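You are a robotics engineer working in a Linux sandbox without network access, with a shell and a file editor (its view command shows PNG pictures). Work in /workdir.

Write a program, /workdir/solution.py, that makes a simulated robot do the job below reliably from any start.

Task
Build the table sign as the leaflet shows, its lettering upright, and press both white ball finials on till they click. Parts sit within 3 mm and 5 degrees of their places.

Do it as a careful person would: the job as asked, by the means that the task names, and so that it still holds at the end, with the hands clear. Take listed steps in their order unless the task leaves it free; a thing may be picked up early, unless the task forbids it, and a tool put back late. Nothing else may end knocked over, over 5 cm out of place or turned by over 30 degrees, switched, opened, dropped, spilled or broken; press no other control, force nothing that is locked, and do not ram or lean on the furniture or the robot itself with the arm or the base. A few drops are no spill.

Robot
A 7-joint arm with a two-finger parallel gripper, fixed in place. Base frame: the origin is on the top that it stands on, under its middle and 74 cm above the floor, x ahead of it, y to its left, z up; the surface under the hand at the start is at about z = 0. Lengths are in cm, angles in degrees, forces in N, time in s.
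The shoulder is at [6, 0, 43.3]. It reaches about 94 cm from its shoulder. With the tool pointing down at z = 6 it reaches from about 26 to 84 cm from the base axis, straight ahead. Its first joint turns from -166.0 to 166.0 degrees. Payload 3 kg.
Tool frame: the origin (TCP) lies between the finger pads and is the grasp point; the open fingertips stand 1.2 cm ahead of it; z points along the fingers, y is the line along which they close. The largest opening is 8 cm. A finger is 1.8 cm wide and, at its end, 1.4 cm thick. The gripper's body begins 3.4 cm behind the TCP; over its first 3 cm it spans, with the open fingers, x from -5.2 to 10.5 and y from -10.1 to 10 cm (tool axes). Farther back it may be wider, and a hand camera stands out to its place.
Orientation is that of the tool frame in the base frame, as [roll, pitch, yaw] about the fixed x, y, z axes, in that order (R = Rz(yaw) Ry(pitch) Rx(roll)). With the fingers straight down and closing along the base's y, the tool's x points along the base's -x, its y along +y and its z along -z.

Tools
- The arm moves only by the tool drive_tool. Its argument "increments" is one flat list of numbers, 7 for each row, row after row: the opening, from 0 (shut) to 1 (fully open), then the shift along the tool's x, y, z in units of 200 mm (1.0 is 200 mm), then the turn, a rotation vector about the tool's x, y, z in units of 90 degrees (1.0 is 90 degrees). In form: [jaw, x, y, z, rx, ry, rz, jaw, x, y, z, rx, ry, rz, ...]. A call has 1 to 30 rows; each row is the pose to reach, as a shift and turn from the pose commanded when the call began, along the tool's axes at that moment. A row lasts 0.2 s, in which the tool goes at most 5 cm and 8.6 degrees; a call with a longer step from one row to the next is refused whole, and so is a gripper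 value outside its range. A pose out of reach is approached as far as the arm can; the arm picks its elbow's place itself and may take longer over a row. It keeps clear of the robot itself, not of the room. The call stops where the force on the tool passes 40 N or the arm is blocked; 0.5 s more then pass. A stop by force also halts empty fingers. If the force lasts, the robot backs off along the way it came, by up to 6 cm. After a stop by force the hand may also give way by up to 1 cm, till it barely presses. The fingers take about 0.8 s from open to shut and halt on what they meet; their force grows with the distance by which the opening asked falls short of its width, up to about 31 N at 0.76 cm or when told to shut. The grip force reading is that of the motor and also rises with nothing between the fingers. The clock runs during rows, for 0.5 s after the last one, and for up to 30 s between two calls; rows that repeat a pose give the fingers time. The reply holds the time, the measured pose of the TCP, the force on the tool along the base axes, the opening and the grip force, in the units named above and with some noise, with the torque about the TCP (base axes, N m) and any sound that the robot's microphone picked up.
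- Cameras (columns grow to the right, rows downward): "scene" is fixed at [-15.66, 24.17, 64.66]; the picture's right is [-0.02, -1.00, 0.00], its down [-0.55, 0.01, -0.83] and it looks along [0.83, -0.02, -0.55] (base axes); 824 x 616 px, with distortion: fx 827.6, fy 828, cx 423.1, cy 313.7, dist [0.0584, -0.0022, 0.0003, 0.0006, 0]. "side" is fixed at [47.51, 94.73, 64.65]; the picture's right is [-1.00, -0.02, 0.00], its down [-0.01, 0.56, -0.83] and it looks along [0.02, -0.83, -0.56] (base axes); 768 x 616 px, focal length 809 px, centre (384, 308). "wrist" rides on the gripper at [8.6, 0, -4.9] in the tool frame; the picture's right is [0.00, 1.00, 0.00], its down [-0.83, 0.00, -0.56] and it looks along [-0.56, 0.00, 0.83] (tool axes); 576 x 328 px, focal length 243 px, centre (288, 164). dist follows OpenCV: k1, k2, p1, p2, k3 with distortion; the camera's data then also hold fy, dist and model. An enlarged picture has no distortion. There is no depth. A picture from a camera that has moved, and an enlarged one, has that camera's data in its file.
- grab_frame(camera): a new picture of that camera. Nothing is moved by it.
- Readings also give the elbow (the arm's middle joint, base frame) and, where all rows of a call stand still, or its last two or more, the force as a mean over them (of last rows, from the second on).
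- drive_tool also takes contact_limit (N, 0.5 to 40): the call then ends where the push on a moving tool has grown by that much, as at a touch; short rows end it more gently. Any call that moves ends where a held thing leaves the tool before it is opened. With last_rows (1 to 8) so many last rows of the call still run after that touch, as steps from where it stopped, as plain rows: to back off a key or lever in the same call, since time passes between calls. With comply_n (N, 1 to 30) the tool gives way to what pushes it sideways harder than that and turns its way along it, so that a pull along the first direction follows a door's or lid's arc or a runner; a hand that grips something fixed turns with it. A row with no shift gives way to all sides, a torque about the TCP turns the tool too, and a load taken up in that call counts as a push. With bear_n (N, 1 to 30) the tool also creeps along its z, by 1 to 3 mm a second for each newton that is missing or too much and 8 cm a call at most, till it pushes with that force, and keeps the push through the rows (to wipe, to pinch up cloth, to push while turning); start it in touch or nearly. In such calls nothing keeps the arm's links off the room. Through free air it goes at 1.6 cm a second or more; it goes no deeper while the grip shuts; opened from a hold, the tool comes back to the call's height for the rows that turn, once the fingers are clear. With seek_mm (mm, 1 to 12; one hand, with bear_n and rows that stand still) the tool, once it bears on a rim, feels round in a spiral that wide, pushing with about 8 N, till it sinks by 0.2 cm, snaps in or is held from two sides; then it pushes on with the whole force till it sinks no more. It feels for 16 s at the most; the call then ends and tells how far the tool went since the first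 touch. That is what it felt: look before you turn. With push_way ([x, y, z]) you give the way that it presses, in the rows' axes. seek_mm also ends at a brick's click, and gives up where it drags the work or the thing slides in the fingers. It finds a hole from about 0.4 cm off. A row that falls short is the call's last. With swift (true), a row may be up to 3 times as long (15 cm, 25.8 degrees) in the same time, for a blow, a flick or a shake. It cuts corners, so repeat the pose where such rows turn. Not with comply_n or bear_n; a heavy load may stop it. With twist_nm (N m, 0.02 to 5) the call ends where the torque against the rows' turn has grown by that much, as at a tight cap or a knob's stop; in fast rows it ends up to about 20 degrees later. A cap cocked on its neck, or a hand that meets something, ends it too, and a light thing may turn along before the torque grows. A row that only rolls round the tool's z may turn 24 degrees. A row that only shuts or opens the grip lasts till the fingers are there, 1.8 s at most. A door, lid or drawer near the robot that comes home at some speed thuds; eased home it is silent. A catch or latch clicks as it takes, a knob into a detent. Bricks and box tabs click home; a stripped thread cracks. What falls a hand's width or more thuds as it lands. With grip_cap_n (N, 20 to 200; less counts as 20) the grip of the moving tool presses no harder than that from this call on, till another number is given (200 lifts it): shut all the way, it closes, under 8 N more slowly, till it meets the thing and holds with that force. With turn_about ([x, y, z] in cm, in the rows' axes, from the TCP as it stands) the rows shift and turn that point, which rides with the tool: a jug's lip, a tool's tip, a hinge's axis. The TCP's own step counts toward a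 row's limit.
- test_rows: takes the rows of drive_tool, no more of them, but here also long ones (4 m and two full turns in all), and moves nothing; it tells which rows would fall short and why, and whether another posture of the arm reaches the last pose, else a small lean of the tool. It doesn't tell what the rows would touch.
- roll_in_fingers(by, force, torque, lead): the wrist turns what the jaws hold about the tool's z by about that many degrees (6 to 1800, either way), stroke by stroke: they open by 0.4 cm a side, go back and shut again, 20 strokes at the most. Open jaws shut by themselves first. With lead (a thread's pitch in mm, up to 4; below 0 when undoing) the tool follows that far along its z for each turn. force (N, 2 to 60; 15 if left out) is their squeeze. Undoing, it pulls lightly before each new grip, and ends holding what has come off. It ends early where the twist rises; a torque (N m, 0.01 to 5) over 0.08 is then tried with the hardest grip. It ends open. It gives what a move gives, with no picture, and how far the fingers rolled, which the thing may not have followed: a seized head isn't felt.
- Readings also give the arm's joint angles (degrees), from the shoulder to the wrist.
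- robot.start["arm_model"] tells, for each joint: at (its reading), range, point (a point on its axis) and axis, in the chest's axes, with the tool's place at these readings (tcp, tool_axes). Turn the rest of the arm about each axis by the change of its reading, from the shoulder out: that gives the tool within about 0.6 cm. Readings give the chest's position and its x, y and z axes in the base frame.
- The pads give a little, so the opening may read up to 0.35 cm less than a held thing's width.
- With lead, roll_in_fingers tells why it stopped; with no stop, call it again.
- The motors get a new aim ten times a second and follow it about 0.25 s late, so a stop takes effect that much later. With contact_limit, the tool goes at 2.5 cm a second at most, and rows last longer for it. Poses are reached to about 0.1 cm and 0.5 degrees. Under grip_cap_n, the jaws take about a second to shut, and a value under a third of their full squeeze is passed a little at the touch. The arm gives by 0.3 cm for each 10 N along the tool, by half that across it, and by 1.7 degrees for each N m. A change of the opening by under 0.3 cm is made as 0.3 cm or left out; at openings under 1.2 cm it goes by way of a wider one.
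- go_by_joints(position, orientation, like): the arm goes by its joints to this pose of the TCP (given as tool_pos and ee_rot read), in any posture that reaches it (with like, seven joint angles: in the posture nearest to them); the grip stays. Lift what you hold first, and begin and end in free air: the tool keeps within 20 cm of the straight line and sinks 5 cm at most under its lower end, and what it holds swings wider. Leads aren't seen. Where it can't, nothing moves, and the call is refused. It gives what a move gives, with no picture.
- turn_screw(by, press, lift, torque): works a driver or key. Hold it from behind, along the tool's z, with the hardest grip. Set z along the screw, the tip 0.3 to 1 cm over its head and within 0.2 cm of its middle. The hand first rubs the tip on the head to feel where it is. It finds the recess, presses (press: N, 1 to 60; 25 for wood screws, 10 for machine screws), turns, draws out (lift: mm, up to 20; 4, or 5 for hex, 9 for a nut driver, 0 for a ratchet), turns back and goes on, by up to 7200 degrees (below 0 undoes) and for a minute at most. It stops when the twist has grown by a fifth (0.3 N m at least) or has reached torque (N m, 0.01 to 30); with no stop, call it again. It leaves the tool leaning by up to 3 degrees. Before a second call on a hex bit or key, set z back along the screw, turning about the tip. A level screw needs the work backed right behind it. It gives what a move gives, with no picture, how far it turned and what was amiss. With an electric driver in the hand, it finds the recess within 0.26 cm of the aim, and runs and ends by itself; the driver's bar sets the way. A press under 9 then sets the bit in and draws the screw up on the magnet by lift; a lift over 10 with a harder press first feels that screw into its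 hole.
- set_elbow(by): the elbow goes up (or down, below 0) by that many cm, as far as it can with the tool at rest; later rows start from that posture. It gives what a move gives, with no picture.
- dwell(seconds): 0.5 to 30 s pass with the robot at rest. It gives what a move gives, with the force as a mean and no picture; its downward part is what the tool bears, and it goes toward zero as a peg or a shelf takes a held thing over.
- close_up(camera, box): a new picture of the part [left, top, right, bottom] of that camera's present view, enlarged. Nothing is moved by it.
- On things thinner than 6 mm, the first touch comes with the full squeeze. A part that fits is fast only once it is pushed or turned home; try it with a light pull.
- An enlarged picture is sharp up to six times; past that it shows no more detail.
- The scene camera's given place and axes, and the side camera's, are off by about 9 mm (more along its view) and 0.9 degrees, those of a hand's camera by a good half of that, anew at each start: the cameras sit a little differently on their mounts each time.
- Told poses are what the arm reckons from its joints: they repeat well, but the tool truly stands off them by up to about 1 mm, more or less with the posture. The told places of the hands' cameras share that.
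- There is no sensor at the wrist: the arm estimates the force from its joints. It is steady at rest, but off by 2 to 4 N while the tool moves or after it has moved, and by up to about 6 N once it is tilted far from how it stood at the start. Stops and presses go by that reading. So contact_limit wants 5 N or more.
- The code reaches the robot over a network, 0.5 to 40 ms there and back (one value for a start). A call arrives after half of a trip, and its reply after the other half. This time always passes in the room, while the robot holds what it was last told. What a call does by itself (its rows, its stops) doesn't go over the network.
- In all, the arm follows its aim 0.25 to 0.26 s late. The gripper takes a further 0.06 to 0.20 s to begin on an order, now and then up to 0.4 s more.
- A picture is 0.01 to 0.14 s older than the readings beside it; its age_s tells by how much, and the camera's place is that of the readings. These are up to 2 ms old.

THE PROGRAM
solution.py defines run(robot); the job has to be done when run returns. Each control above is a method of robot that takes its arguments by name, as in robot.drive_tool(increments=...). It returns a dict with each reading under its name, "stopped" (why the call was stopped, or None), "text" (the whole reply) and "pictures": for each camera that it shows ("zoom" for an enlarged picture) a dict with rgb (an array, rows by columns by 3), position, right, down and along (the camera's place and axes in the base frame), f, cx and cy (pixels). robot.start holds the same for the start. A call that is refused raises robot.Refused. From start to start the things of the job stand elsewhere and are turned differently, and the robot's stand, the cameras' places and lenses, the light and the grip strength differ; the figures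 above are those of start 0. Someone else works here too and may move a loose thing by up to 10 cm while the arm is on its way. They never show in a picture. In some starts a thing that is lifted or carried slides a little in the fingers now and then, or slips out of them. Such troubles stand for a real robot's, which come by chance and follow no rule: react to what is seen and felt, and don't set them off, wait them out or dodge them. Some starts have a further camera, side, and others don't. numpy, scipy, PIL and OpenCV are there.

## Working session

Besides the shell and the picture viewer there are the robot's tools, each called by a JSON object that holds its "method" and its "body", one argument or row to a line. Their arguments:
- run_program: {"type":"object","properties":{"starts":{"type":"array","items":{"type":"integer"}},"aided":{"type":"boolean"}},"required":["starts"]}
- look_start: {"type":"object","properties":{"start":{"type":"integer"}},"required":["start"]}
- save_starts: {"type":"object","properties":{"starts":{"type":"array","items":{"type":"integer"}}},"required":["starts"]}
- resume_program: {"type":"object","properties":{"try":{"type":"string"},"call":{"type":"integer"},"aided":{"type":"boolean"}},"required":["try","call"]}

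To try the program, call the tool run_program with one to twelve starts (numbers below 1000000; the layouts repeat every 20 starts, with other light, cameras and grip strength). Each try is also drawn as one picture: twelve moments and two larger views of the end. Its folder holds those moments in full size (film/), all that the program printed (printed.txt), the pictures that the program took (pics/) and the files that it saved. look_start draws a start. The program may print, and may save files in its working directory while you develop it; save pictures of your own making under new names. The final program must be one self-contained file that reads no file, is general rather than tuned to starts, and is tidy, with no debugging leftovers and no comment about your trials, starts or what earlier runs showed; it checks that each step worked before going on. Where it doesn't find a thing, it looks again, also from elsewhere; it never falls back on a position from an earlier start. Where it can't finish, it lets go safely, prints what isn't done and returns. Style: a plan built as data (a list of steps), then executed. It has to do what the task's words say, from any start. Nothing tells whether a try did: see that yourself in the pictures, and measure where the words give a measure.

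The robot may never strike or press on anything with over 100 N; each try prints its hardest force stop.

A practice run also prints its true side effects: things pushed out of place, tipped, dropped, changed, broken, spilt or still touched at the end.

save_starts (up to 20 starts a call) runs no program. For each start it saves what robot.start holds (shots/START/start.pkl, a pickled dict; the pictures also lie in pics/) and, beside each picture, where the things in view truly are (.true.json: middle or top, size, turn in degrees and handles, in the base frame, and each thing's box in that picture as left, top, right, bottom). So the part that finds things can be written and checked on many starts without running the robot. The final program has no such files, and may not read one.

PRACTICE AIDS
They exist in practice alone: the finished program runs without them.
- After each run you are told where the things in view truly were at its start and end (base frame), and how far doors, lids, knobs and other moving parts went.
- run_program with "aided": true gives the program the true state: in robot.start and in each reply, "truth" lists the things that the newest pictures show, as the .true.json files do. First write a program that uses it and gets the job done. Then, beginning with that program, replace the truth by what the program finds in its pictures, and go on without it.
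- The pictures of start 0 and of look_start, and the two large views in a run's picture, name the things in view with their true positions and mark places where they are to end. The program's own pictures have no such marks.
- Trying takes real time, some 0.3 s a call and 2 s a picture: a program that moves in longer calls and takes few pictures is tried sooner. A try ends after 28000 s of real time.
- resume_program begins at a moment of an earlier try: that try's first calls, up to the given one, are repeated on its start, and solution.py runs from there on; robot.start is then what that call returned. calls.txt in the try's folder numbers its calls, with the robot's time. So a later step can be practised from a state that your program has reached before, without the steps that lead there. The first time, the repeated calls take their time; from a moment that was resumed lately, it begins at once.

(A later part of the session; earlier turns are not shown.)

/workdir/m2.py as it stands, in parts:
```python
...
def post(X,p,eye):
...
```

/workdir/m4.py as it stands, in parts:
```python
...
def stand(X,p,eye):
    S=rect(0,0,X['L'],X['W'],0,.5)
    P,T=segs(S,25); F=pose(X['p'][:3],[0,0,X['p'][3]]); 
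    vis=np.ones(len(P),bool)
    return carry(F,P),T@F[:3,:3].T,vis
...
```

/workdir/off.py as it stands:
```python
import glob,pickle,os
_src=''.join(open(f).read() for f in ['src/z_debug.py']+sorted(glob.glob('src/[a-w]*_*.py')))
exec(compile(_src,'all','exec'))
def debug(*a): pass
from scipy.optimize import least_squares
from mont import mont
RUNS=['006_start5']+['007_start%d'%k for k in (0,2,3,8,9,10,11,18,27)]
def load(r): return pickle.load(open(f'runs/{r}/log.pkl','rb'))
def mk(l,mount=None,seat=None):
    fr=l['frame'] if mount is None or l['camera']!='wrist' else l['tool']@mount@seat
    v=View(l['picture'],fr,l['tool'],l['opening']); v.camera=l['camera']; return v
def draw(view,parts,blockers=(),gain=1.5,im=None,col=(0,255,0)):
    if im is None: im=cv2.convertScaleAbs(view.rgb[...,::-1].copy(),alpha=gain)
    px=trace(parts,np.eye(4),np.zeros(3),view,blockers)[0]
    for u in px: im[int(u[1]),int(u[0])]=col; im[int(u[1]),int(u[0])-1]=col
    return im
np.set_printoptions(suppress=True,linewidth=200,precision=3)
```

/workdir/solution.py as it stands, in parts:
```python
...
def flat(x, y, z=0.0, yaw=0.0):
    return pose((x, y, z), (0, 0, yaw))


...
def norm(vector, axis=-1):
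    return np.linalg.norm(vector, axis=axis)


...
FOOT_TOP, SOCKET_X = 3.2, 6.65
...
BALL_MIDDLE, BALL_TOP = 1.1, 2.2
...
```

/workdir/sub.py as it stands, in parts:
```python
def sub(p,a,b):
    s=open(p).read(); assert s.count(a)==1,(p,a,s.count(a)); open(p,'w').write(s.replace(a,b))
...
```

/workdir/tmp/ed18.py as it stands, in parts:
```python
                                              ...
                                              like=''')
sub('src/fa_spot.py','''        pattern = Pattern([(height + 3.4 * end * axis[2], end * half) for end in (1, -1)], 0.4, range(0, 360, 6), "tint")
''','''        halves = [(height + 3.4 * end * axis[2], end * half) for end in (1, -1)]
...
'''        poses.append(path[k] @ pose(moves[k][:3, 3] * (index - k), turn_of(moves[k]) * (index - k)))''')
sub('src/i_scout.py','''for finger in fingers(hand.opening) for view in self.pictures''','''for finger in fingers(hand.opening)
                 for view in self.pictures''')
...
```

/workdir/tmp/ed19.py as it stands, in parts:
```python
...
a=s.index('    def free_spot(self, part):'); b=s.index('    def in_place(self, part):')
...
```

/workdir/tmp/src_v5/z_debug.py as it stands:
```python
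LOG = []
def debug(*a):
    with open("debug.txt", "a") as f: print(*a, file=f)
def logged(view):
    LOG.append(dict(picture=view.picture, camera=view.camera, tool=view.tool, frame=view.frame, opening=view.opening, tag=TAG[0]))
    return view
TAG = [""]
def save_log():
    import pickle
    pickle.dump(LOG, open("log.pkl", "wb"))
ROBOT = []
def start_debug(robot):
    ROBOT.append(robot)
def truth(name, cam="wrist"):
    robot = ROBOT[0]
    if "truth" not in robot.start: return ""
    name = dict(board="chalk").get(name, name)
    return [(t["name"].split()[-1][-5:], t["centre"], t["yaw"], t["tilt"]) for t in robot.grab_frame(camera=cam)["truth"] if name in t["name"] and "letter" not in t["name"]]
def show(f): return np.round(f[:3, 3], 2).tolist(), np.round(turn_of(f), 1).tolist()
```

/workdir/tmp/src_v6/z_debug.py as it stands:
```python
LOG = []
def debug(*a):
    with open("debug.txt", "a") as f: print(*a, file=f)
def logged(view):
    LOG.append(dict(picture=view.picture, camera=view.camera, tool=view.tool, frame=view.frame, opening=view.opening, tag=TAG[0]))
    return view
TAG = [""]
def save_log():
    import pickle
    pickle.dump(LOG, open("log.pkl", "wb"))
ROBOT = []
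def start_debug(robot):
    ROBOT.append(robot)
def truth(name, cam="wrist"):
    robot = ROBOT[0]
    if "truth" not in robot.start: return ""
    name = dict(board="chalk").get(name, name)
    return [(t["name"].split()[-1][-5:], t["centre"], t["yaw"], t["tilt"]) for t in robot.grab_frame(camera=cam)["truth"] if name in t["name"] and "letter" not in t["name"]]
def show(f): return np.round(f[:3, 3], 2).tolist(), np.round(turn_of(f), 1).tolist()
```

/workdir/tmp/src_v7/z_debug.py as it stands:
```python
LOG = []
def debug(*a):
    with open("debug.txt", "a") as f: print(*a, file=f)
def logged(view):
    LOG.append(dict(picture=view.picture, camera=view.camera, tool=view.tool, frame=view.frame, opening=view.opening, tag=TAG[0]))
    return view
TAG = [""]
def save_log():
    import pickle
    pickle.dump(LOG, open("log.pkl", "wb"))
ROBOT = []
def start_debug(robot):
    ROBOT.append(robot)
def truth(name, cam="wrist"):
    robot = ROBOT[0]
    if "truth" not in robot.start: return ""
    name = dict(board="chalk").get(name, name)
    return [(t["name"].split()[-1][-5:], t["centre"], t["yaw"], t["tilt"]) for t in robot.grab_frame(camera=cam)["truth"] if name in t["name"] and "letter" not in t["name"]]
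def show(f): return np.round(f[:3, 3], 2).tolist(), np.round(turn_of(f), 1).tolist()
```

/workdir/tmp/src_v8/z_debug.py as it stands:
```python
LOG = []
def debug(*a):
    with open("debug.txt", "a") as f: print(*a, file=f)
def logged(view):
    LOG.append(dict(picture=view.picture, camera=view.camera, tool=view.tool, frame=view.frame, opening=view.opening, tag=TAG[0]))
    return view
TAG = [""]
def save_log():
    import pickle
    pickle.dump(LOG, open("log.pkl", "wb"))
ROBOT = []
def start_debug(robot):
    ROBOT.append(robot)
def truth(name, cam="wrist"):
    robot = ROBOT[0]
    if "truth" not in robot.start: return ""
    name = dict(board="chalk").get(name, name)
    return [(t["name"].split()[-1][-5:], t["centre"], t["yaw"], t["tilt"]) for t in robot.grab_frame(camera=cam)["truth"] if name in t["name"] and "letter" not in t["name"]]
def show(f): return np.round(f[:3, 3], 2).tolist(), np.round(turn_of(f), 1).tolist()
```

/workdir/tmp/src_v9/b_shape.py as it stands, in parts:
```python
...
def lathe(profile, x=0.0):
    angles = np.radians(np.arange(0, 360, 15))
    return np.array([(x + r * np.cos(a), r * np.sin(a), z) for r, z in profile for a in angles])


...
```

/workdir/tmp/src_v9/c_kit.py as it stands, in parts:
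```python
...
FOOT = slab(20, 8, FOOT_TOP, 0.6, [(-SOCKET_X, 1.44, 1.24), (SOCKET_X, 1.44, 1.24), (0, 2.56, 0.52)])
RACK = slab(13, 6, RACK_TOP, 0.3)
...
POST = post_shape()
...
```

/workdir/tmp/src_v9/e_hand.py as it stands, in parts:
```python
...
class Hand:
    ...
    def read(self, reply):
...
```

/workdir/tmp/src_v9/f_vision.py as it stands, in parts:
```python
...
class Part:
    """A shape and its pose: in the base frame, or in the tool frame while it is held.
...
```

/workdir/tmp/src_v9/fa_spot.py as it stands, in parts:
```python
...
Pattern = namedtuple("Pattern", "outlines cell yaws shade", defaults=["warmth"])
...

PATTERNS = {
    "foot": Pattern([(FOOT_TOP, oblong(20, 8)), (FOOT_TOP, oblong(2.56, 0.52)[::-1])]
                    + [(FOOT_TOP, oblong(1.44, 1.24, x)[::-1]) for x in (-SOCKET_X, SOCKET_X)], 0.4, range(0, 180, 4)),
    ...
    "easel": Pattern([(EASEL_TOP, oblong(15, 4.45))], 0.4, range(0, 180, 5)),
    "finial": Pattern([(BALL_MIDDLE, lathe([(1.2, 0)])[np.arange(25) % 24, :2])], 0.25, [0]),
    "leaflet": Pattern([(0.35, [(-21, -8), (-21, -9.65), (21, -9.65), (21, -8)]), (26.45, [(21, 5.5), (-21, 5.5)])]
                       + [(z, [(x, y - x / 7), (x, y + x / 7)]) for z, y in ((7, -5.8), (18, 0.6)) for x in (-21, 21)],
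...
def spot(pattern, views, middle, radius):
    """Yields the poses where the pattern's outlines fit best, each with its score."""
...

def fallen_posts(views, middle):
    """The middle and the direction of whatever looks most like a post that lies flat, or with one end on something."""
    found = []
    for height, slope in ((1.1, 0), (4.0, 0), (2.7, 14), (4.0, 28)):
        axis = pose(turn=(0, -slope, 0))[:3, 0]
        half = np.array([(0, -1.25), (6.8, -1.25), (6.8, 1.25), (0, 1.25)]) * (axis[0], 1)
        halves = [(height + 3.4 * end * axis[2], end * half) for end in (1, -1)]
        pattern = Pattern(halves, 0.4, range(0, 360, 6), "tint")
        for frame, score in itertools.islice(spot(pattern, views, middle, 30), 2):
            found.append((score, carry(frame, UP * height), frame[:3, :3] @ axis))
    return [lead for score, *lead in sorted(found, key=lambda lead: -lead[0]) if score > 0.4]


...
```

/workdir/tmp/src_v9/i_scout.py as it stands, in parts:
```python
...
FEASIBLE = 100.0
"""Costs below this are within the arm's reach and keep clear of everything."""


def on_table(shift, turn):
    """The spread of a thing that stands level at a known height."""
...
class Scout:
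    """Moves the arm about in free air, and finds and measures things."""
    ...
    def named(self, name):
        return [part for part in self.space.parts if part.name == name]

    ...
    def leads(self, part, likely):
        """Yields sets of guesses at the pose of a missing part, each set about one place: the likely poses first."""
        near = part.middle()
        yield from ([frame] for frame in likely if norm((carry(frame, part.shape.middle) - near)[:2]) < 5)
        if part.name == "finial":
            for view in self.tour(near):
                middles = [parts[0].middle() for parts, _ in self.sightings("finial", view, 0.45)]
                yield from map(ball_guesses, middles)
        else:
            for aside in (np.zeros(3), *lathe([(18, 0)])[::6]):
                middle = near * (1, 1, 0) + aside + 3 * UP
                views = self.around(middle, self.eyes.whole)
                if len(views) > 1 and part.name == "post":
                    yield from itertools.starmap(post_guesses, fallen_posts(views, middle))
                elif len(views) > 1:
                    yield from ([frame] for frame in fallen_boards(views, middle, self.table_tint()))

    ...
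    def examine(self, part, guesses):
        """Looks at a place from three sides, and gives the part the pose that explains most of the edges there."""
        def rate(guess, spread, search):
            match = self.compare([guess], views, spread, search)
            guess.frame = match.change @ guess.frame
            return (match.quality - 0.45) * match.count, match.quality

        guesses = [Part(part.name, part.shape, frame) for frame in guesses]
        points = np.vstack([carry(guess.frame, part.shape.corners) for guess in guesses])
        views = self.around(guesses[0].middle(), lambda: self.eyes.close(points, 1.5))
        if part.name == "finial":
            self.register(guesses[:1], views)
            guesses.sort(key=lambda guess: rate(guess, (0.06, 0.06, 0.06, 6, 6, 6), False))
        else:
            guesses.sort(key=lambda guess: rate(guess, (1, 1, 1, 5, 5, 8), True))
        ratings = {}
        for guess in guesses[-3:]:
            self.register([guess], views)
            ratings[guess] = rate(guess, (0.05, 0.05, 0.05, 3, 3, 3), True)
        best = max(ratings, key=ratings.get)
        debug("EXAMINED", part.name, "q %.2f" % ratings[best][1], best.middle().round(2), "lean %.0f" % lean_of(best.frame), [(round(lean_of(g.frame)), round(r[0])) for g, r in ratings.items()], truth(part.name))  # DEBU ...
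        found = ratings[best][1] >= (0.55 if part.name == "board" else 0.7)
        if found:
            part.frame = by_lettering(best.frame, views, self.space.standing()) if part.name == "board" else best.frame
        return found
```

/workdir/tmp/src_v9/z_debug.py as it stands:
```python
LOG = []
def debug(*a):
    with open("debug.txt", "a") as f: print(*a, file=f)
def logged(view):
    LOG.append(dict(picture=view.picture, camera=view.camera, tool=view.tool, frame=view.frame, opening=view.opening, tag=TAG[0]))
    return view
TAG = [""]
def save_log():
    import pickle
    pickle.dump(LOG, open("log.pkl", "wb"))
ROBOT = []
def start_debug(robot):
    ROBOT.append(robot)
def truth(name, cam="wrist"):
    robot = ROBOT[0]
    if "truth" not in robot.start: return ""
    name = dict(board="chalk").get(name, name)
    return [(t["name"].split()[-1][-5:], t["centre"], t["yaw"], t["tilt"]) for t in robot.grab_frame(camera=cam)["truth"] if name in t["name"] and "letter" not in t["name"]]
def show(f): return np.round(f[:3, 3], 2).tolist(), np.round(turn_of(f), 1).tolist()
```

```bash
cd /workdir && cat src/b_shape.py | head -40; cat > tmp/up1.py <<'EOF'
exec(open('off.py').read())
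L=load('051_start2')
print([(i,l['tag'],'Z' if l['picture']['f']>260 else 'W') for i,l in enumerate(L) if l['tag']=='around'])
EOF
python3 tmp/up1.py; grep -n 'DROPPED' -A60 runs/051_start2/debug.txt | grep -E 'fit|EXAM' | cut -c1-160 | head
```

```text
# ---------------------------------------------------------------- shapes

def box(xs, ys, zs):
    return np.array(list(itertools.product(xs, ys, zs)), float)


def prism(outline, zs):
    return np.array([(x, y, z) for x, y in outline for z in zs], float)


def rounded(length, width, radius):
    angles = np.radians(np.arange(4)[:, None] * 90 + np.linspace(0, 90, 4)).ravel()
    corners = np.repeat([(1, 1), (-1, 1), (-1, -1), (1, -1)], 4, 0) * (length / 2 - radius, width / 2 - radius)
    return corners + radius * np.c_[np.cos(angles), np.sin(angles)]


def lathe(profile, x=0.0):
    angles = np.radians(np.arange(0, 360, 15))
    return np.array([(x + r * np.cos(a), r * np.sin(a), z) for r, z in profile for a in angles])


def rim(x, length, width, z):
    """The edges of a rectangular opening in a top face."""
    corners = np.array([(1, 1, 0), (-1, 1, 0), (-1, -1, 0), (1, -1, 0)]) * (length / 2, width / 2, 0) + (x, 0, z)
    return [(a, b, UP, UP, True) for a, b in zip(corners, np.roll(corners, -1, 0))]


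def solid_edges(corners):
    """The edges of a convex solid: both ends, the normals of both faces, and whether it is a crease."""
    hull = ConvexHull(corners)
    edges = []
    for face, others in enumerate(hull.neighbors):
        for k, other in enumerate(others):
            one, two = hull.equations[face, :3], hull.equations[other, :3]
            if other > face and one @ two < 0.9999:
                a, b = corners[np.delete(hull.simplices[face], k)]
                edges.append((a, b, one, two, one @ two < 0.5))
    return edges
[(23, 'around', 'Z'), (24, 'around', 'Z'), (25, 'around', 'Z'), (28, 'around', 'Z'), (29, 'around', 'Z'), (30, 'around', 'Z'), (36, 'around', 'Z'), (37, 'around', 'Z'), (38, 'around', 'Z'), (39, 'around', 'W'), (40, 'around', 'W'), (41, 'around', 'W'), (42, 'around', 'Z'), (43, 'around', 'Z'), (44, 'around', 'Z'), (45, 'around', 'W'), (46, 'around', 'W'), (47, 'around', 'W'), (48, 'around', 'Z'), (49, 'around', 'Z'), (50, 'around', 'Z'), (51, 'around', 'W'), (52, 'around', 'W'), (53, 'around', 'W'), (54, 'around', 'Z'), (55, 'around', 'Z'), (56, 'around', 'Z'), (57, 'around', 'W'), (58, 'around', 'W'), (59, 'around', 'W'), (60, 'around', 'Z'), (61, 'around', 'Z'), (62, 'around', 'Z')]
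301-fit ['post']  q 0.40 [ 1.46  0.71 -0.05] [-0.1 -0.1 -2.5] -> ([49.7, -18.98, 1.36], [-0.0, -0.1, -24.9]) n922 L39
302-fit ['post']  q 0.32 [ 0.13 -0.2   0.  ] [ 0. -0.  0.] -> ([49.84, -19.19, 1.36], [-0.0, -0.1, -24.9]) n310 L39
303-fit ['post']  q 0.39 [ 0.02  0.04 -0.  ] [0. 0. 0.] -> ([49.73, -18.95, 1.36], [-0.0, -0.1, -24.9]) n310 L39
304-fit ['post']  q 0.54 [ 0.09  0.   -0.  ] [-0.  0.  0.] -> ([49.79, -18.98, 1.36], [-0.0, -0.1, -24.9]) n302 L39
305-fit ['post']  q 0.41 [ 0.   -0.   -0.02] [ 0.  -0.   0.6] -> ([49.7, -18.99, 1.34], [-0.0, -0.1, -24.3]) n921 L39
306-EXAMINED post q 0.41 [ 49.69 -18.98   8.64] lean 0 [(0, -37)] [('post', [51.4, -19.1, 10.5], -90.0, 0), ('post', [57.5, -26.6, 8.0], -89.0, 0)]
```

```bash
cd /workdir && cat > tmp/up2.py <<'EOF'
exec(open('off.py').read())
import time
L=load('051_start2')
views=[mk(L[i]) for i in (39,40,41)]
cv2.imwrite('tmp/v.png',np.vstack([cv2.convertScaleAbs(v.rgb[...,::-1],alpha=1.5) for v in views]))
middle=np.array([52,-19,3.])
ring=lathe([(1.2,0)])[np.arange(25)%24,:2]
for shade in ('tint','warmth'):
  for hs in ((6,9,12),(8,10,12,13.5),(10,12,14)):
    pat=Pattern([(h,ring) for h in hs],0.4,[0],shade)
    print(shade,hs,[(f[:2,3].round(1),round(s,2)) for f,s in itertools.islice(spot(pat,views,middle,30),5)])
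EOF
python3 tmp/up2.py
```

```text
tint (6, 9, 12) [(array([ 51.6, -19. ]), np.float64(0.57)), (array([ 57.6, -26.6]), np.float64(0.52)), (array([ 54.8, -28.2]), np.float64(0.36)), (array([ 52.8, -23.8]), np.float64(0.3)), (array([ 50.8, -45.4]), np.float64(0.25))]
tint (8, 10, 12, 13.5) [(array([ 57.6, -26.6]), np.float64(0.56)), (array([ 51.6, -19. ]), np.float64(0.54)), (array([ 54., -29.]), np.float64(0.35)), (array([ 53.2, -23.8]), np.float64(0.33)), (array([ 54. , -15.8]), np.float64(0.24))]
tint (10, 12, 14) [(array([ 57.6, -26.6]), np.float64(0.58)), (array([ 51.6, -19. ]), np.float64(0.55)), (array([ 54., -29.]), np.float64(0.32)), (array([ 55.2, -20.6]), np.float64(0.31)), (array([ 52.8, -23.8]), np.float64(0.29))]
warmth (6, 9, 12) [(array([ 58. , -26.6]), np.float64(0.37)), (array([ 51.6, -18.6]), np.float64(0.34)), (array([ 27.2, -27.4]), np.float64(0.25)), (array([ 30. , -30.2]), np.float64(0.24)), (array([ 30.4, -27.4]), np.float64(0.23))]
warmth (8, 10, 12, 13.5) [(array([ 58. , -26.6]), np.float64(0.44)), (array([ 51.6, -18.6]), np.float64(0.34)), (array([ 52.8, -23. ]), np.float64(0.27)), (array([ 31.2, -27. ]), np.float64(0.25)), (array([ 54. , -15.8]), np.float64(0.25))]
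warmth (10, 12, 14) [(array([ 58. , -26.6]), np.float64(0.48)), (array([ 51.6, -18.6]), np.float64(0.36)), (array([ 52.8, -23. ]), np.float64(0.28)), (array([ 54. , -15.8]), np.float64(0.27)), (array([ 51.6, -41.4]), np.float64(0.24))]
```

View /workdir/tmp/v.png

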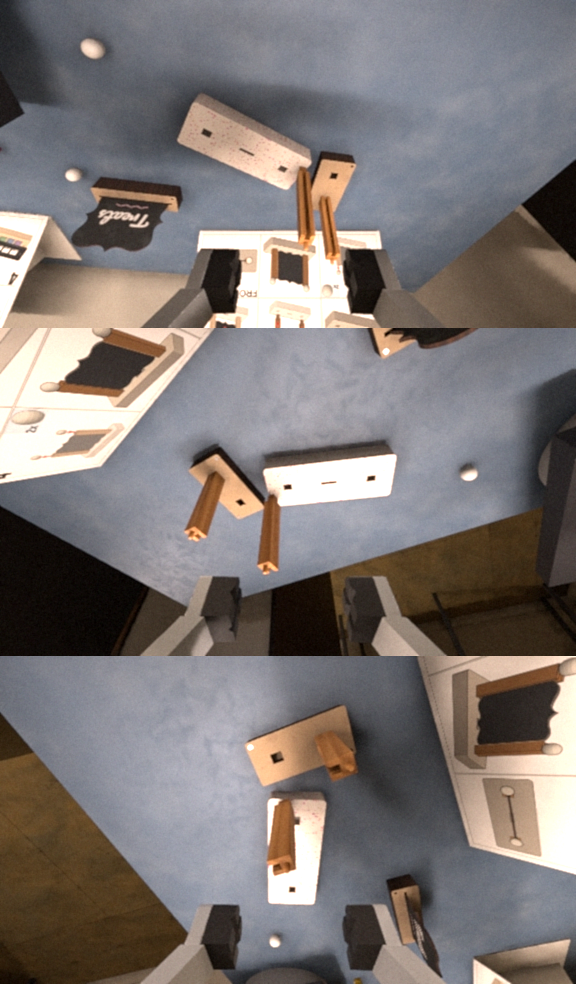

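```bash
cd /workdir && cat > tmp/ed20.py <<'EOF'
from sub import *
sub('src/fa_spot.py','''PATTERNS = {
''','''def circle(radius):
    return lathe([(radius, 0)])[np.arange(25) % 24, :2]


PATTERNS = {
''')
sub('src/fa_spot.py','''    "finial": Pattern([(BALL_MIDDLE, lathe([(1.2, 0)])[np.arange(25) % 24, :2])], 0.25, [0]),
''','''    "finial": Pattern([(BALL_MIDDLE, circle(1.2))], 0.25, [0]),
    "post": Pattern([(height, circle(1.2)) for height in (6, 9, 12)], 0.4, [0], "tint"),
''')
sub('src/fa_spot.py','''def fallen_posts(views, middle):''','''def standing_posts(views, middle, known):
    """Yields, for whatever looks like an upright post and is not a known one, the poses in which it may stand."""
    for frame, score in itertools.islice(spot(PATTERNS["post"], views, middle, 30), 2):
        if score > 0.45 and all(norm((frame - post.frame)[:2, 3]) > 1.5 for post in known):
            yield [frame @ flat(0, 0, height, yaw) for height in (0.4, FOOT_TOP - 0.4) for yaw in range(0, 360, 30)]


def fallen_posts(views, middle):''')
sub('src/i_scout.py','''                    yield from itertools.starmap(post_guesses, fallen_posts(views, middle))
''','''                    yield from standing_posts(views, middle, self.named("post"))
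                    yield from itertools.starmap(post_guesses, fallen_posts(views, middle))
''')
sub('src/i_scout.py','''        found = ratings[best][1] >= (0.55 if part.name == "board" else 0.7)
''','''        found = np.all(np.array(ratings[best]) >= CONVINCING[part.name])
''')
sub('src/i_scout.py','''"""Costs below this are within the arm's reach and keep clear of everything."""
''','''"""Costs below this are within the arm's reach and keep clear of everything."""
CONVINCING = {"post": (130, 0.7), "board": (50, 0.55), "finial": (0, 0.7)}
"""For a missing part to count as found: the least weight of its confirmed edges, and their least share."""
''')
EOF
PYTHONPATH=. python3 tmp/ed20.py && grep -h '^EXAMINED' runs/0[2-5]*/debug.txt | awk '$4>=0.7' | grep finial | sed -E 's/.*\(([0-9]+), ([0-9-]+)\)\].*/\2/' | sort -n | head -5; ./build.sh && sed 's/DROPS = .*/DROPS = {"post": 1}/' x8.py >> solution.py && echo 'PLAN = PLAN[:6]' >> solution.py
```

```text
29
62
65
66
68
```

{"method": "run_program", "body": {
  "starts": [2,10,15,3],
  "aided": true
}}

```text
start 2: the program ran to its end; ended at 798 s after 487 calls; force stops 0; side effects: none; picture: runs/052_start2/film.png
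truly, at the start (base frame, cm): terrazzo sign foot middle [42.1, -17.1, 1.6], turned -22.0 degrees; grooved post middle [57.5, -20.3, 8.0], turned -90.0 degrees; grooved post middle [57.5, -26.7, 8.0], turned -90.0 degrees; treats chalkboard middle [22.0, -32.5, 7.2], turned -180.0 degrees; white ball finial middle [10.9, -29.5, 1.1], turned 143.0 degrees; white ball finial middle [26.5, -10.5, 1.1], turned 149.0 degrees
truly, at the end (base frame, cm): terrazzo sign foot middle [42.1, -17.1, 1.6], turned -22.0 degrees; grooved post middle [48.3, -19.6, 8.7], turned -23.0 degrees; grooved post middle [35.9, -14.5, 8.7], turned 158.0 degrees; treats chalkboard middle [22.0, -32.5, 7.2], turned -180.0 degrees; white ball finial middle [10.9, -29.5, 1.1], turned 143.0 degrees; white ball finial middle [46.9, -0.7, 1.1], turned 180.0 degrees
Setback while trying to stand the first post in the foot: the post is not in the fingers.
Setback while trying to stand the second post in the foot: the post has slid far in the fingers.
The sign is built.

start 10: the program ran to its end; ended at 623 s after 372 calls; force stops 0; side effects: none; picture: runs/052_start10/film.png
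truly, at the start (base frame, cm): terrazzo sign foot middle [10.1, 40.0, 1.6], turned 2.0 degrees; grooved post middle [15.3, 62.5, 8.0], turned 0.0 degrees; grooved post middle [21.7, 62.5, 8.0], turned 0.0 degrees; treats chalkboard middle [27.5, 27.0, 7.2], turned -90.0 degrees; white ball finial middle [39.4, 32.0, 1.1], turned 172.0 degrees; white ball finial middle [12.3, 58.2, 1.1], turned 10.0 degrees; leaflet middle [44.2, 58.9, 13.3], turned -90.0 degrees
truly, at the end (base frame, cm): terrazzo sign foot middle [10.1, 40.0, 1.6], turned 2.0 degrees; grooved post middle [16.8, 40.2, 8.7], turned 2.0 degrees; grooved post middle [3.4, 39.8, 8.7], turned -178.0 degrees; treats chalkboard middle [27.5, 27.0, 7.2], turned -90.0 degrees; white ball finial middle [39.4, 32.0, 1.1], turned 172.0 degrees; white ball finial middle [12.3, 58.2, 1.1], turned 10.0 degrees; leaflet middle [44.2, 58.9, 13.3], turned -90.0 degrees
Setback while trying to stand the first post in the foot: the post is not in the fingers.
Setback while trying to stand the first post in the foot: the post is not in the fingers.
The sign is built.

start 15: the program ran to its end; ended at 511 s after 321 calls; force stops 0; side effects: none; picture: runs/052_start15/film.png
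truly, at the start (base frame, cm): terrazzo sign foot middle [14.0, 46.7, 1.6], turned 175.0 degrees; grooved post middle [15.3, 62.5, 8.0], turned 0.0 degrees; grooved post middle [21.7, 62.5, 8.0], turned 0.0 degrees; treats chalkboard middle [27.5, 27.0, 7.2], turned -90.0 degrees; white ball finial middle [29.1, 47.8, 1.1], turned 19.0 degrees; white ball finial middle [-0.6, 45.0, 1.1], turned -21.0 degrees
truly, at the end (base frame, cm): terrazzo sign foot middle [14.0, 46.7, 1.6], turned 175.0 degrees; grooved post middle [20.7, 46.1, 8.7], turned -5.0 degrees; grooved post middle [7.4, 47.2, 8.7], turned 175.0 degrees; treats chalkboard middle [27.5, 27.0, 7.2], turned -90.0 degrees; white ball finial middle [29.1, 47.8, 1.1], turned 19.0 degrees; white ball finial middle [-0.6, 45.0, 1.1], turned -21.0 degrees
Setback while trying to stand the first post in the foot: the post is not in the fingers.
Setback while trying to stand the first post in the foot: the post has slid far in the fingers.
The sign is built.

start 3: the program ran to its end; ended at 580 s after 354 calls; force stops 0; side effects: none; picture: runs/052_start3/film.png
truly, at the start (base frame, cm): terrazzo sign foot middle [30.7, 64.5, 1.6], turned 93.0 degrees; grooved post middle [15.3, 67.5, 8.0], turned 0.0 degrees; grooved post middle [21.7, 67.5, 8.0], turned 0.0 degrees; treats chalkboard middle [27.5, 32.0, 7.2], turned -90.0 degrees; white ball finial middle [14.3, 40.9, 1.1], turned -5.0 degrees; white ball finial middle [22.1, 47.6, 1.1], turned -110.0 degrees
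truly, at the end (base frame, cm): terrazzo sign foot middle [30.7, 64.5, 1.6], turned 93.0 degrees; grooved post middle [31.1, 57.8, 8.7], turned -87.0 degrees; grooved post middle [30.3, 71.2, 8.7], turned 93.0 degrees; treats chalkboard middle [27.5, 32.0, 7.2], turned -90.0 degrees; white ball finial middle [14.3, 40.9, 1.1], turned -5.0 degrees; white ball finial middle [22.1, 47.6, 1.1], turned -110.0 degrees; leaflet middle [49.3, 66.7, 13.3], turned -92.0 degrees
Setback while trying to stand the first post in the foot: the post is not in the fingers.
The sign is built.
```

```bash
cd /workdir && for s in 2 10 15 3; do echo "## $s"; grep -E '^(set aside|EXAMINED|TROUBLE|DROPPED)' runs/052_start$s/debug.txt | cut -c1-130; done
cat > tmp/up3.py <<'EOF'
exec(open('off.py').read())
L=load('051_start2')
b=Scout.__new__(Scout)
b.space=type('S',(),{})(); b.space.parts=[Part('foot',FOOT,flat(42.1,-17.1,0,-22)),Part('rack',RACK,flat(57.5,-23.5,0,90)),Part('post',POST,flat(57.5,-26.6,0.7,-90))]
b.hand=type('H',(),dict(opening=4.2))()
views=[mk(L[i]) for i in (39,40,41)]
G=list(standing_posts(views,np.array([52,-19,3.]),b.named('post'))); print(len(G),G[0][0][:3,3])
b.around=lambda p,t:[mk(L[i]) for i in (36,37,38)]
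def debug(*a): a[0]=='EXAMINED' and print(*a)
def truth(*a): return ''
p=Part('post',POST,np.eye(4)); print(b.examine(p,G[0]),show(p.frame))
EOF
time python3 tmp/up3.py
```

```text
## 2
set aside 12 pick slant 20 handle 1.7 put slant 20 lean 0 -> 0
EXAMINED finial q 0.87 [46.93 -0.73  1.19] lean 4 [(52, 38), (48, 42), (4, 72)] [('inial', [10.9, -29.5, 1.1], 143.0, 0), ('inial'
DROPPED [('post', [57.5, -20.3, 8.0], -90.0, 0), ('post', [45.6, -22.4, 4.1], 92.0, 90)]
TROUBLE the post is not in the fingers [('foot', [42.1, -17.1, 1.6], -22.0, 0), ('post', [57.5, -20.3, 8.0], -90.0, 0), ('post', [
EXAMINED post q 0.17 [ 49.21 -21.06   9.61] lean 5 [(5, -274)] [('post', [57.5, -20.3, 8.0], -90.0, 0), ('post', [45.6, -22.4, 4.1
EXAMINED post q 0.85 [ 45.67 -22.45   4.06] lean 90 [(90, 278), (90, 371), (90, 435)] [('post', [57.5, -20.3, 8.0], -90.0, 0), ('p
set aside 47 pick slant 20 handle 12.1 put slant 70 lean 90 -> 0
EXAMINED post q 0.89 [56.24 -0.44  7.23] lean 0 [(0, 429)] [('post', [57.5, -20.3, 8.0], -90.0, 0), ('post', [56.2, -0.4, 7.3], -3
TROUBLE the post has slid far in the fingers [('foot', [42.1, -17.1, 1.6], -22.0, 0), ('post', [48.3, -19.6, 8.7], -23.0, 0), ('po
EXAMINED post q 0.86 [56.19 -0.49  7.24] lean 0 [(0, 411)] [('post', [48.3, -19.6, 8.7], -23.0, 0), ('post', [56.2, -0.5, 7.3], -2
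## 10
DROPPED [('post', [14.7, 49.1, 2.6], -1.0, 73), ('post', [21.7, 62.5, 8.0], 0.0, 0)]
TROUBLE the post is not in the fingers [('foot', [10.1, 40.0, 1.6], 2.0, 0), ('post', [14.7, 49.1, 2.6], -1.0, 73), ('post', [21.7
EXAMINED post q 0.85 [14.68 49.19  2.51] lean 73 [(107, 330), (73, 407), (73, 486)] [('post', [14.7, 49.1, 2.6], -1.0, 73), ('post
set aside 32 pick slant 7 handle 8.1 put slant 80 lean 73 -> 0
EXAMINED post q 0.82 [42.17 19.06  7.19] lean 0 [(0, 374)] [('post', [42.2, 19.1, 7.3], 150.0, 0), ('post', [21.7, 62.5, 8.0], 0.0
TROUBLE the post is not in the fingers [('foot', [10.1, 40.0, 1.6], 2.0, 0), ('post', [42.2, 19.1, 7.3], 150.0, 0), ('post', [21.7
EXAMINED post q 0.87 [21.74 62.44  7.88] lean 0 [(0, 355)] [('post', [42.2, 19.1, 7.3], 150.0, 0), ('post', [21.7, 62.5, 8.0], 0.0
## 15
DROPPED [('post', [15.3, 62.5, 8.0], 0.0, 0), ('post', [17.7, 55.4, 7.3], 0.0, 0)]
TROUBLE the post is not in the fingers [('foot', [14.0, 46.7, 1.6], 175.0, 0), ('post', [15.3, 62.5, 8.0], 0.0, 0), ('post', [17.7
EXAMINED post q 0.86 [17.63 55.45  7.28] lean 0 [(0, 432), (0, 430), (0, 431)] [('post', [15.3, 62.5, 8.0], 0.0, 0), ('post', [17.
TROUBLE the post has slid far in the fingers [('foot', [14.0, 46.7, 1.6], 175.0, 0), ('post', [15.3, 62.5, 10.9], 0.0, 0), ('post'
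EXAMINED post q 0.92 [15.28 62.51  7.98] lean 0 [(0, 416)] [('post', [15.3, 62.5, 8.0], 0.0, 0), ('post', [17.7, 55.4, 7.3], 0.0, 
## 3
DROPPED [('post', [33.7, 68.5, 4.1], -113.0, 90), ('post', [21.7, 67.5, 8.0], 0.0, 0)]
TROUBLE the post is not in the fingers [('foot', [30.7, 64.5, 1.6], 93.0, 0), ('post', [33.7, 68.5, 4.1], -113.0, 90), ('post', [2
EXAMINED post q 0.86 [33.75 68.48  3.96] lean 90 [(90, 183), (90, 361), (90, 417)] [('post', [33.7, 68.5, 4.1], -113.0, 90), ('pos
set aside 111 pick slant 10 handle 12.1 put slant 10 lean 90 -> 90
EXAMINED post q 0.95 [11.17 52.63  0.8 ] lean 90 [(90, 550)] [('post', [11.1, 52.7, 0.9], 150.0, 90), ('post', [21.7, 67.5, 8.0], 
set aside 13 pick slant 0 handle 12.1 put slant 90 lean 90 -> 0
EXAMINED post q 0.92 [ 0.61 49.71  7.2 ] lean 0 [(0, 434)] [('post', [0.6, 49.8, 7.3], 90.0, 0), ('post', [21.7, 67.5, 8.0], 0.0, 
1 [ 51.6 -19.    0.4]
EXAMINED post q 0.86 [ 51.49 -19.11  10.47] lean 0 [(0, 325), (0, 325), (0, 379)] 
True ([51.51, -19.12, 3.17], [0.1, -0.1, -90.2])
real	2m2.285s
user	2m6.421s
sys	0m3.752s
```

```bash
cd /workdir && python3 final.py && cp solution.py tmp/final_v2.py && cp -r src tmp/src_v10 && wc -l solution.py
```

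```text
once: ['run']
1863 lines; longest 120 over120 0
1863 solution.py
```

{"method": "run_program", "body": {
  "starts": [600,601,602,603,604,605,606,607,608,609,610,611]
}}

```text
start 600: the program ran to its end; ended at 598 s after 385 calls; force stops 0; side effects: none; picture: runs/053_start600/film.png
truly, at the start (base frame, cm): terrazzo sign foot middle [52.2, 25.7, 1.6], turned 105.0 degrees; grooved post middle [69.2, 40.4, 8.0], turned -45.0 degrees; grooved post middle [73.7, 35.9, 8.0], turned -45.0 degrees; treats chalkboard middle [52.7, 6.7, 7.2], turned -135.0 degrees; white ball finial middle [39.9, 17.5, 1.1], turned 147.0 degrees; white ball finial middle [67.5, 28.8, 1.1], turned 121.0 degrees; yellow letter block middle [26.9, 0.7, 1.5], turned -45.0 degrees; pink letter block middle [31.3, -4.5, 1.5], turned -135.0 degrees; leaflet middle [77.7, 8.7, 13.3], turned -132.0 degrees
truly, at the end (base frame, cm): terrazzo sign foot middle [52.2, 25.7, 1.6], turned 105.0 degrees; grooved post middle [50.6, 32.2, 8.7], turned 105.0 degrees; grooved post middle [53.9, 19.3, 8.7], turned -75.0 degrees; treats chalkboard middle [52.2, 25.7, 9.2], turned -75.0 degrees; white ball finial middle [50.4, 32.7, 16.1], turned -173.0 degrees; white ball finial middle [54.0, 18.8, 16.1], turned -163.0 degrees; leaflet middle [77.7, 8.7, 13.3], turned -132.0 degrees
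Setback while trying to stand the first post in the foot: the post has slid far in the fingers.
The sign is built.

start 601: the program ran to its end; ended at 581 s after 364 calls; force stops 0; side effects: none; picture: runs/053_start601/film.png
truly, at the start (base frame, cm): terrazzo sign foot middle [54.4, 24.3, 1.6], turned 127.0 degrees; grooved post middle [62.1, 40.4, 8.0], turned -45.0 degrees; grooved post middle [66.6, 35.9, 8.0], turned -45.0 degrees; treats chalkboard middle [45.6, 6.7, 7.2], turned -135.0 degrees; white ball finial middle [45.1, 19.5, 1.1], turned -17.0 degrees; white ball finial middle [33.4, 29.9, 1.1], turned -69.0 degrees; leaflet middle [74.9, 8.2, 13.3], turned -139.0 degrees; pink letter block middle [24.3, -4.5, 1.5], turned -135.0 degrees; yellow letter block middle [19.8, 0.7, 1.5], turned -45.0 degrees
truly, at the end (base frame, cm): terrazzo sign foot middle [54.4, 24.3, 1.6], turned 127.0 degrees; grooved post middle [50.4, 29.6, 8.7], turned 126.0 degrees; grooved post middle [58.4, 19.0, 8.7], turned -53.0 degrees; treats chalkboard middle [54.4, 24.4, 9.2], turned 127.0 degrees; white ball finial middle [58.7, 18.6, 16.1], turned 40.0 degrees; white ball finial middle [50.1, 30.0, 16.1], turned 175.0 degrees; leaflet middle [74.9, 8.2, 13.3], turned -139.0 degrees
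Setback while trying to put the second finial on: the finial is not where it was seen.
The sign is built.

start 602: the program ran to its end; ended at 1075 s after 629 calls; force stops 0; side effects: none; picture: runs/053_start602/film.png
truly, at the start (base frame, cm): terrazzo sign foot middle [42.1, -17.1, 1.6], turned -22.0 degrees; grooved post middle [57.5, -20.3, 8.0], turned -90.0 degrees; grooved post middle [57.5, -26.7, 8.0], turned -90.0 degrees; treats chalkboard middle [22.0, -32.5, 7.2], turned 180.0 degrees; white ball finial middle [10.9, -29.5, 1.1], turned 143.0 degrees; white ball finial middle [26.5, -10.5, 1.1], turned 149.0 degrees; pink letter block middle [-1.0, -25.3, 1.5], turned 180.0 degrees; red letter block middle [-7.0, -25.7, 1.5], turned 0.0 degrees; yellow letter block middle [-0.5, -18.5, 1.5], turned -90.0 degrees; leaflet middle [-21.0, -54.4, 13.3], turned 180.0 degrees
truly, at the end (base frame, cm): terrazzo sign foot middle [42.0, -17.1, 1.6], turned -22.0 degrees; grooved post middle [35.9, -14.5, 8.7], turned 158.0 degrees; grooved post middle [48.2, -19.6, 8.7], turned -23.0 degrees; treats chalkboard middle [22.1, -42.3, 0.2], turned -91.0 degrees; white ball finial middle [10.9, -29.5, 1.1], turned 143.0 degrees; white ball finial middle [16.0, -48.8, 1.1], turned -165.0 degrees
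Setback while trying to slide the board down the grooves: the board has slid far in the fingers.
Setback while trying to slide the board down the grooves: the board has slid far in the fingers.
Setback while trying to slide the board down the grooves: the foot is not where it was seen.
Setback while trying to slide the board down the grooves: the hand cannot get at the board where it lies.
Setback while trying to slide the board down the grooves: the hand cannot get at the board where it lies.
Setback while trying to slide the board down the grooves: the hand cannot get at the board where it lies.
Setback while trying to slide the board down the grooves: the hand cannot get at the board where it lies.
Setback while trying to slide the board down the grooves: the hand cannot get at the board where it lies.
Setback while trying to slide the board down the grooves: the hand cannot get at the board where it lies.
Setback while trying to slide the board down the grooves: the hand cannot get at the board where it lies.
Not done: slide the board down the grooves; put the first finial on; have the first finial click home; put the second finial on; have the second finial click home; check the finished sign.

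start 603: the program ran to its end; ended at 516 s after 324 calls; force stops 0; side effects: none; picture: runs/053_start603/film.png
truly, at the start (base frame, cm): terrazzo sign foot middle [30.7, 64.5, 1.6], turned 93.0 degrees; grooved post middle [15.3, 67.5, 8.0], turned 0.0 degrees; grooved post middle [21.7, 67.5, 8.0], turned 0.0 degrees; treats chalkboard middle [27.5, 32.0, 7.2], turned -90.0 degrees; white ball finial middle [14.3, 40.9, 1.1], turned -5.0 degrees; white ball finial middle [22.1, 47.6, 1.1], turned -110.0 degrees
truly, at the end (base frame, cm): terrazzo sign foot middle [30.7, 64.5, 1.6], turned 93.0 degrees; grooved post middle [30.4, 71.1, 8.7], turned 93.0 degrees; grooved post middle [31.1, 57.8, 8.7], turned -87.0 degrees; treats chalkboard middle [30.8, 64.5, 9.2], turned -87.0 degrees; white ball finial middle [30.3, 71.6, 16.1], turned 171.0 degrees; white ball finial middle [31.1, 57.3, 16.1], turned -102.0 degrees; leaflet middle [49.3, 66.7, 13.3], turned -92.0 degrees
The sign is built.

start 604: the program ran to its end; ended at 1468 s after 836 calls; force stops 0; side effects: none; picture: runs/053_start604/film.png
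truly, at the start (base frame, cm): terrazzo sign foot middle [41.5, 29.4, 1.6], turned 120.0 degrees; grooved post middle [69.2, 40.4, 8.0], turned -45.0 degrees; grooved post middle [73.7, 35.9, 8.0], turned -45.0 degrees; treats chalkboard middle [52.7, 6.7, 7.2], turned -135.0 degrees; white ball finial middle [68.1, 33.2, 1.1], turned -8.0 degrees; white ball finial middle [44.6, 7.3, 1.1], turned -81.0 degrees; leaflet middle [84.3, 13.3, 13.3], turned -154.0 degrees; pink letter block middle [31.3, -4.5, 1.5], turned -135.0 degrees; yellow letter block middle [26.9, 0.7, 1.5], turned -45.0 degrees; red letter block middle [27.4, -9.0, 1.5], turned 45.0 degrees; purple letter block middle [22.8, -4.1, 1.5], turned -135.0 degrees
truly, at the end (base frame, cm): terrazzo sign foot middle [41.5, 29.4, 1.6], turned 120.0 degrees; grooved post middle [44.8, 23.6, 8.7], turned -60.0 degrees; grooved post middle [38.2, 35.1, 8.7], turned 120.0 degrees; treats chalkboard middle [41.6, 29.3, 9.2], turned -60.0 degrees; white ball finial middle [38.0, 35.6, 16.1], turned -46.0 degrees; white ball finial middle [45.1, 23.2, 16.1], turned -106.0 degrees
Setback while trying to stand the first post in the foot: the post is not where it was seen.
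Setback while trying to stand the first post in the foot: the post is not in the fingers.
Setback while trying to stand the second post in the foot: the post is not in the fingers.
Setback while trying to stand the second post in the foot: the post is not where it was seen.
Setback while trying to put the first finial on: the finial is not in the fingers.
The sign is built.

start 605: the program ran to its end; ended at 474 s after 318 calls; force stops 0; side effects: none; picture: runs/053_start605/film.png
truly, at the start (base frame, cm): terrazzo sign foot middle [15.5, 56.9, 1.6], turned -144.0 degrees; grooved post middle [20.3, 77.5, 8.0], turned 0.0 degrees; grooved post middle [26.7, 77.5, 8.0], turned 0.0 degrees; treats chalkboard middle [32.5, 42.0, 7.2], turned -90.0 degrees; white ball finial middle [19.1, 69.6, 1.1], turned 70.0 degrees; white ball finial middle [24.7, 30.8, 1.1], turned -38.0 degrees
truly, at the end (base frame, cm): terrazzo sign foot middle [15.5, 56.9, 1.6], turned -144.0 degrees; grooved post middle [10.2, 52.9, 8.7], turned -143.0 degrees; grooved post middle [20.9, 60.8, 8.7], turned 36.0 degrees; treats chalkboard middle [15.6, 56.9, 9.2], turned -144.0 degrees; white ball finial middle [21.3, 61.1, 16.1], turned 137.0 degrees; white ball finial middle [9.8, 52.6, 16.1], turned -60.0 degrees; leaflet middle [50.9, 74.6, 13.3], turned -79.0 degrees
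The sign is built.

start 606: the program ran to its end; ended at 614 s after 378 calls; force stops 0; side effects: none; picture: runs/053_start606/film.png
truly, at the start (base frame, cm): terrazzo sign foot middle [22.5, 41.1, 1.6], turned 11.0 degrees; grooved post middle [20.3, 57.5, 8.0], turned 0.0 degrees; grooved post middle [26.7, 57.5, 8.0], turned 0.0 degrees; treats chalkboard middle [32.5, 22.0, 7.2], turned -90.0 degrees; white ball finial middle [16.8, 29.8, 1.1], turned 44.0 degrees; white ball finial middle [28.7, 31.2, 1.1], turned -136.0 degrees
truly, at the end (base frame, cm): terrazzo sign foot middle [22.5, 41.1, 1.6], turned 11.0 degrees; grooved post middle [16.0, 39.8, 8.7], turned -169.0 degrees; grooved post middle [29.0, 42.5, 8.7], turned 12.0 degrees; treats chalkboard middle [22.4, 41.1, 9.2], turned -168.0 degrees; white ball finial middle [29.5, 42.6, 16.1], turned 10.0 degrees; white ball finial middle [15.5, 39.7, 16.1], turned -94.0 degrees; leaflet middle [55.8, 56.7, 13.3], turned -90.0 degrees
The sign is built.

start 607: the program ran to its end; ended at 517 s after 341 calls; force stops 0; side effects: none; picture: runs/053_start607/film.png
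truly, at the start (base frame, cm): terrazzo sign foot middle [23.8, -61.1, 1.6], turned 30.0 degrees; grooved post middle [36.9, -65.6, 8.0], turned -135.0 degrees; grooved post middle [32.4, -70.2, 8.0], turned -135.0 degrees; treats chalkboard middle [3.2, -49.2, 7.2], turned 135.0 degrees; white ball finial middle [6.0, -28.6, 1.1], turned 75.0 degrees; white ball finial middle [32.5, -45.0, 1.1], turned 171.0 degrees
truly, at the end (base frame, cm): terrazzo sign foot middle [23.8, -61.2, 1.6], turned 30.0 degrees; grooved post middle [29.5, -57.8, 8.7], turned 30.0 degrees; grooved post middle [18.0, -64.5, 8.7], turned -150.0 degrees; treats chalkboard middle [23.7, -61.2, 9.2], turned -149.0 degrees; white ball finial middle [17.6, -64.8, 16.1], turned -134.0 degrees; white ball finial middle [29.9, -57.5, 16.1], turned 81.0 degrees; leaflet middle [6.4, -83.3, 13.3], turned 135.0 degrees
The sign is built.

start 608: the program ran to its end; ended at 682 s after 442 calls; force stops 0; side effects: none; picture: runs/053_start608/film.png
truly, at the start (base frame, cm): terrazzo sign foot middle [35.6, 17.5, 1.6], turned 82.0 degrees; grooved post middle [51.5, 29.8, 8.0], turned -45.0 degrees; grooved post middle [56.0, 25.3, 8.0], turned -45.0 degrees; treats chalkboard middle [35.0, -3.9, 7.2], turned -135.0 degrees; white ball finial middle [34.1, -11.5, 1.1], turned -89.0 degrees; white ball finial middle [27.2, -1.5, 1.1], turned -21.0 degrees; leaflet middle [65.9, 10.0, 13.3], turned -149.0 degrees
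truly, at the end (base frame, cm): terrazzo sign foot middle [35.6, 17.5, 1.6], turned 82.0 degrees; grooved post middle [34.6, 10.9, 8.7], turned -98.0 degrees; grooved post middle [36.6, 24.1, 8.7], turned 81.0 degrees; treats chalkboard middle [35.6, 17.5, 9.2], turned -98.0 degrees; white ball finial middle [34.5, 10.4, 16.1], turned 22.0 degrees; white ball finial middle [36.7, 24.6, 16.1], turned 138.0 degrees; leaflet middle [65.9, 10.0, 13.3], turned -149.0 degrees
Setback while trying to put the second finial on: the finial is not where it was seen.
The sign is built.

start 609: the program ran to its end; ended at 597 s after 375 calls; force stops 0; side effects: none; picture: runs/053_start609/film.png
truly, at the start (base frame, cm): terrazzo sign foot middle [40.5, 15.8, 1.6], turned -101.0 degrees; grooved post middle [58.5, 29.8, 8.0], turned -45.0 degrees; grooved post middle [63.1, 25.3, 8.0], turned -45.0 degrees; treats chalkboard middle [42.1, -3.9, 7.2], turned -135.0 degrees; white ball finial middle [28.8, 7.5, 1.1], turned 18.0 degrees; white ball finial middle [47.9, 5.2, 1.1], turned -49.0 degrees
truly, at the end (base frame, cm): terrazzo sign foot middle [40.5, 15.9, 1.6], turned -101.0 degrees; grooved post middle [39.3, 9.3, 8.7], turned -101.0 degrees; grooved post middle [41.8, 22.4, 8.7], turned 79.0 degrees; treats chalkboard middle [40.5, 15.8, 9.2], turned -101.0 degrees; white ball finial middle [41.9, 22.9, 16.1], turned 67.0 degrees; white ball finial middle [39.2, 8.8, 16.1], turned 89.0 degrees; leaflet middle [61.6, -4.6, 13.3], turned -132.0 degrees; yellow letter block middle [16.3, -9.9, 1.5], turned -45.0 degrees; pink letter block middle [20.7, -15.1, 1.5], turned -135.0 degrees
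Setback while trying to keep the finials within reach: the finial is not where it was seen.
The sign is built.

start 610: the program ran to its end; ended at 505 s after 332 calls; force stops 0; side effects: none; picture: runs/053_start610/film.png
truly, at the start (base frame, cm): terrazzo sign foot middle [10.1, 40.0, 1.6], turned 2.0 degrees; grooved post middle [15.3, 62.5, 8.0], turned 0.0 degrees; grooved post middle [21.7, 62.5, 8.0], turned 0.0 degrees; treats chalkboard middle [27.5, 27.0, 7.2], turned -90.0 degrees; white ball finial middle [39.4, 32.0, 1.1], turned 172.0 degrees; white ball finial middle [12.3, 58.2, 1.1], turned 10.0 degrees
truly, at the end (base frame, cm): terrazzo sign foot middle [10.1, 40.0, 1.6], turned 2.0 degrees; grooved post middle [16.8, 40.2, 8.7], turned 2.0 degrees; grooved post middle [3.5, 39.8, 8.7], turned -179.0 degrees; treats chalkboard middle [10.1, 40.0, 9.2], turned -179.0 degrees; white ball finial middle [3.0, 39.8, 16.1], turned 47.0 degrees; white ball finial middle [17.3, 40.2, 16.1], turned -44.0 degrees
The sign is built.

start 611: the program ran to its end; ended at 903 s after 452 calls; force stops 0; side effects: none; picture: runs/053_start611/film.png
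truly, at the start (base frame, cm): terrazzo sign foot middle [2.3, 70.7, 1.6], turned 115.0 degrees; grooved post middle [15.3, 72.5, 8.0], turned 0.0 degrees; grooved post middle [21.7, 72.5, 8.0], turned 0.0 degrees; treats chalkboard middle [27.5, 37.0, 7.2], turned -90.0 degrees; white ball finial middle [36.7, 38.2, 1.1], turned -58.0 degrees; white ball finial middle [6.1, 44.2, 1.1], turned -39.0 degrees; pink letter block middle [20.3, 14.0, 1.5], turned -90.0 degrees; leaflet middle [48.8, 70.0, 13.3], turned -89.0 degrees
truly, at the end (base frame, cm): terrazzo sign foot middle [2.3, 70.7, 1.6], turned 115.0 degrees; grooved post middle [5.2, 64.7, 8.7], turned -64.0 degrees; grooved post middle [-0.5, 76.7, 8.7], turned 115.0 degrees; treats chalkboard middle [2.4, 70.6, 9.2], turned -65.0 degrees; white ball finial middle [0.7, 88.7, 1.2], turned 22.0 degrees; white ball finial middle [-0.7, 77.2, 16.1], turned 160.0 degrees
Setback while trying to put the first finial on: the finial is not in the fingers.
Setback while trying to put the first finial on: the finial is not where it was seen.
Setback while trying to put the first finial on: the finial is not in the fingers.
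Setback while trying to put the second finial on: the hand has no room to move the finial.
Setback while trying to put the second finial on: the hand has no room to move the finial.
Setback while trying to put the second finial on: the hand has no room to move the finial.
Setback while trying to put the second finial on: the hand has no room to move the finial.
Setback while trying to put the second finial on: the hand has no room to move the finial.
Setback while trying to put the second finial on: the hand has no room to move the finial.
Setback while trying to put the second finial on: the hand has no room to move the finial.
Setback while trying to put the second finial on: the hand has no room to move the finial.
Setback while trying to put the second finial on: the hand has no room to move the finial.
Setback while trying to put the second finial on: the hand has no room to move the finial.
Not done: put the second finial on; have the second finial click home; check the finished sign.
```

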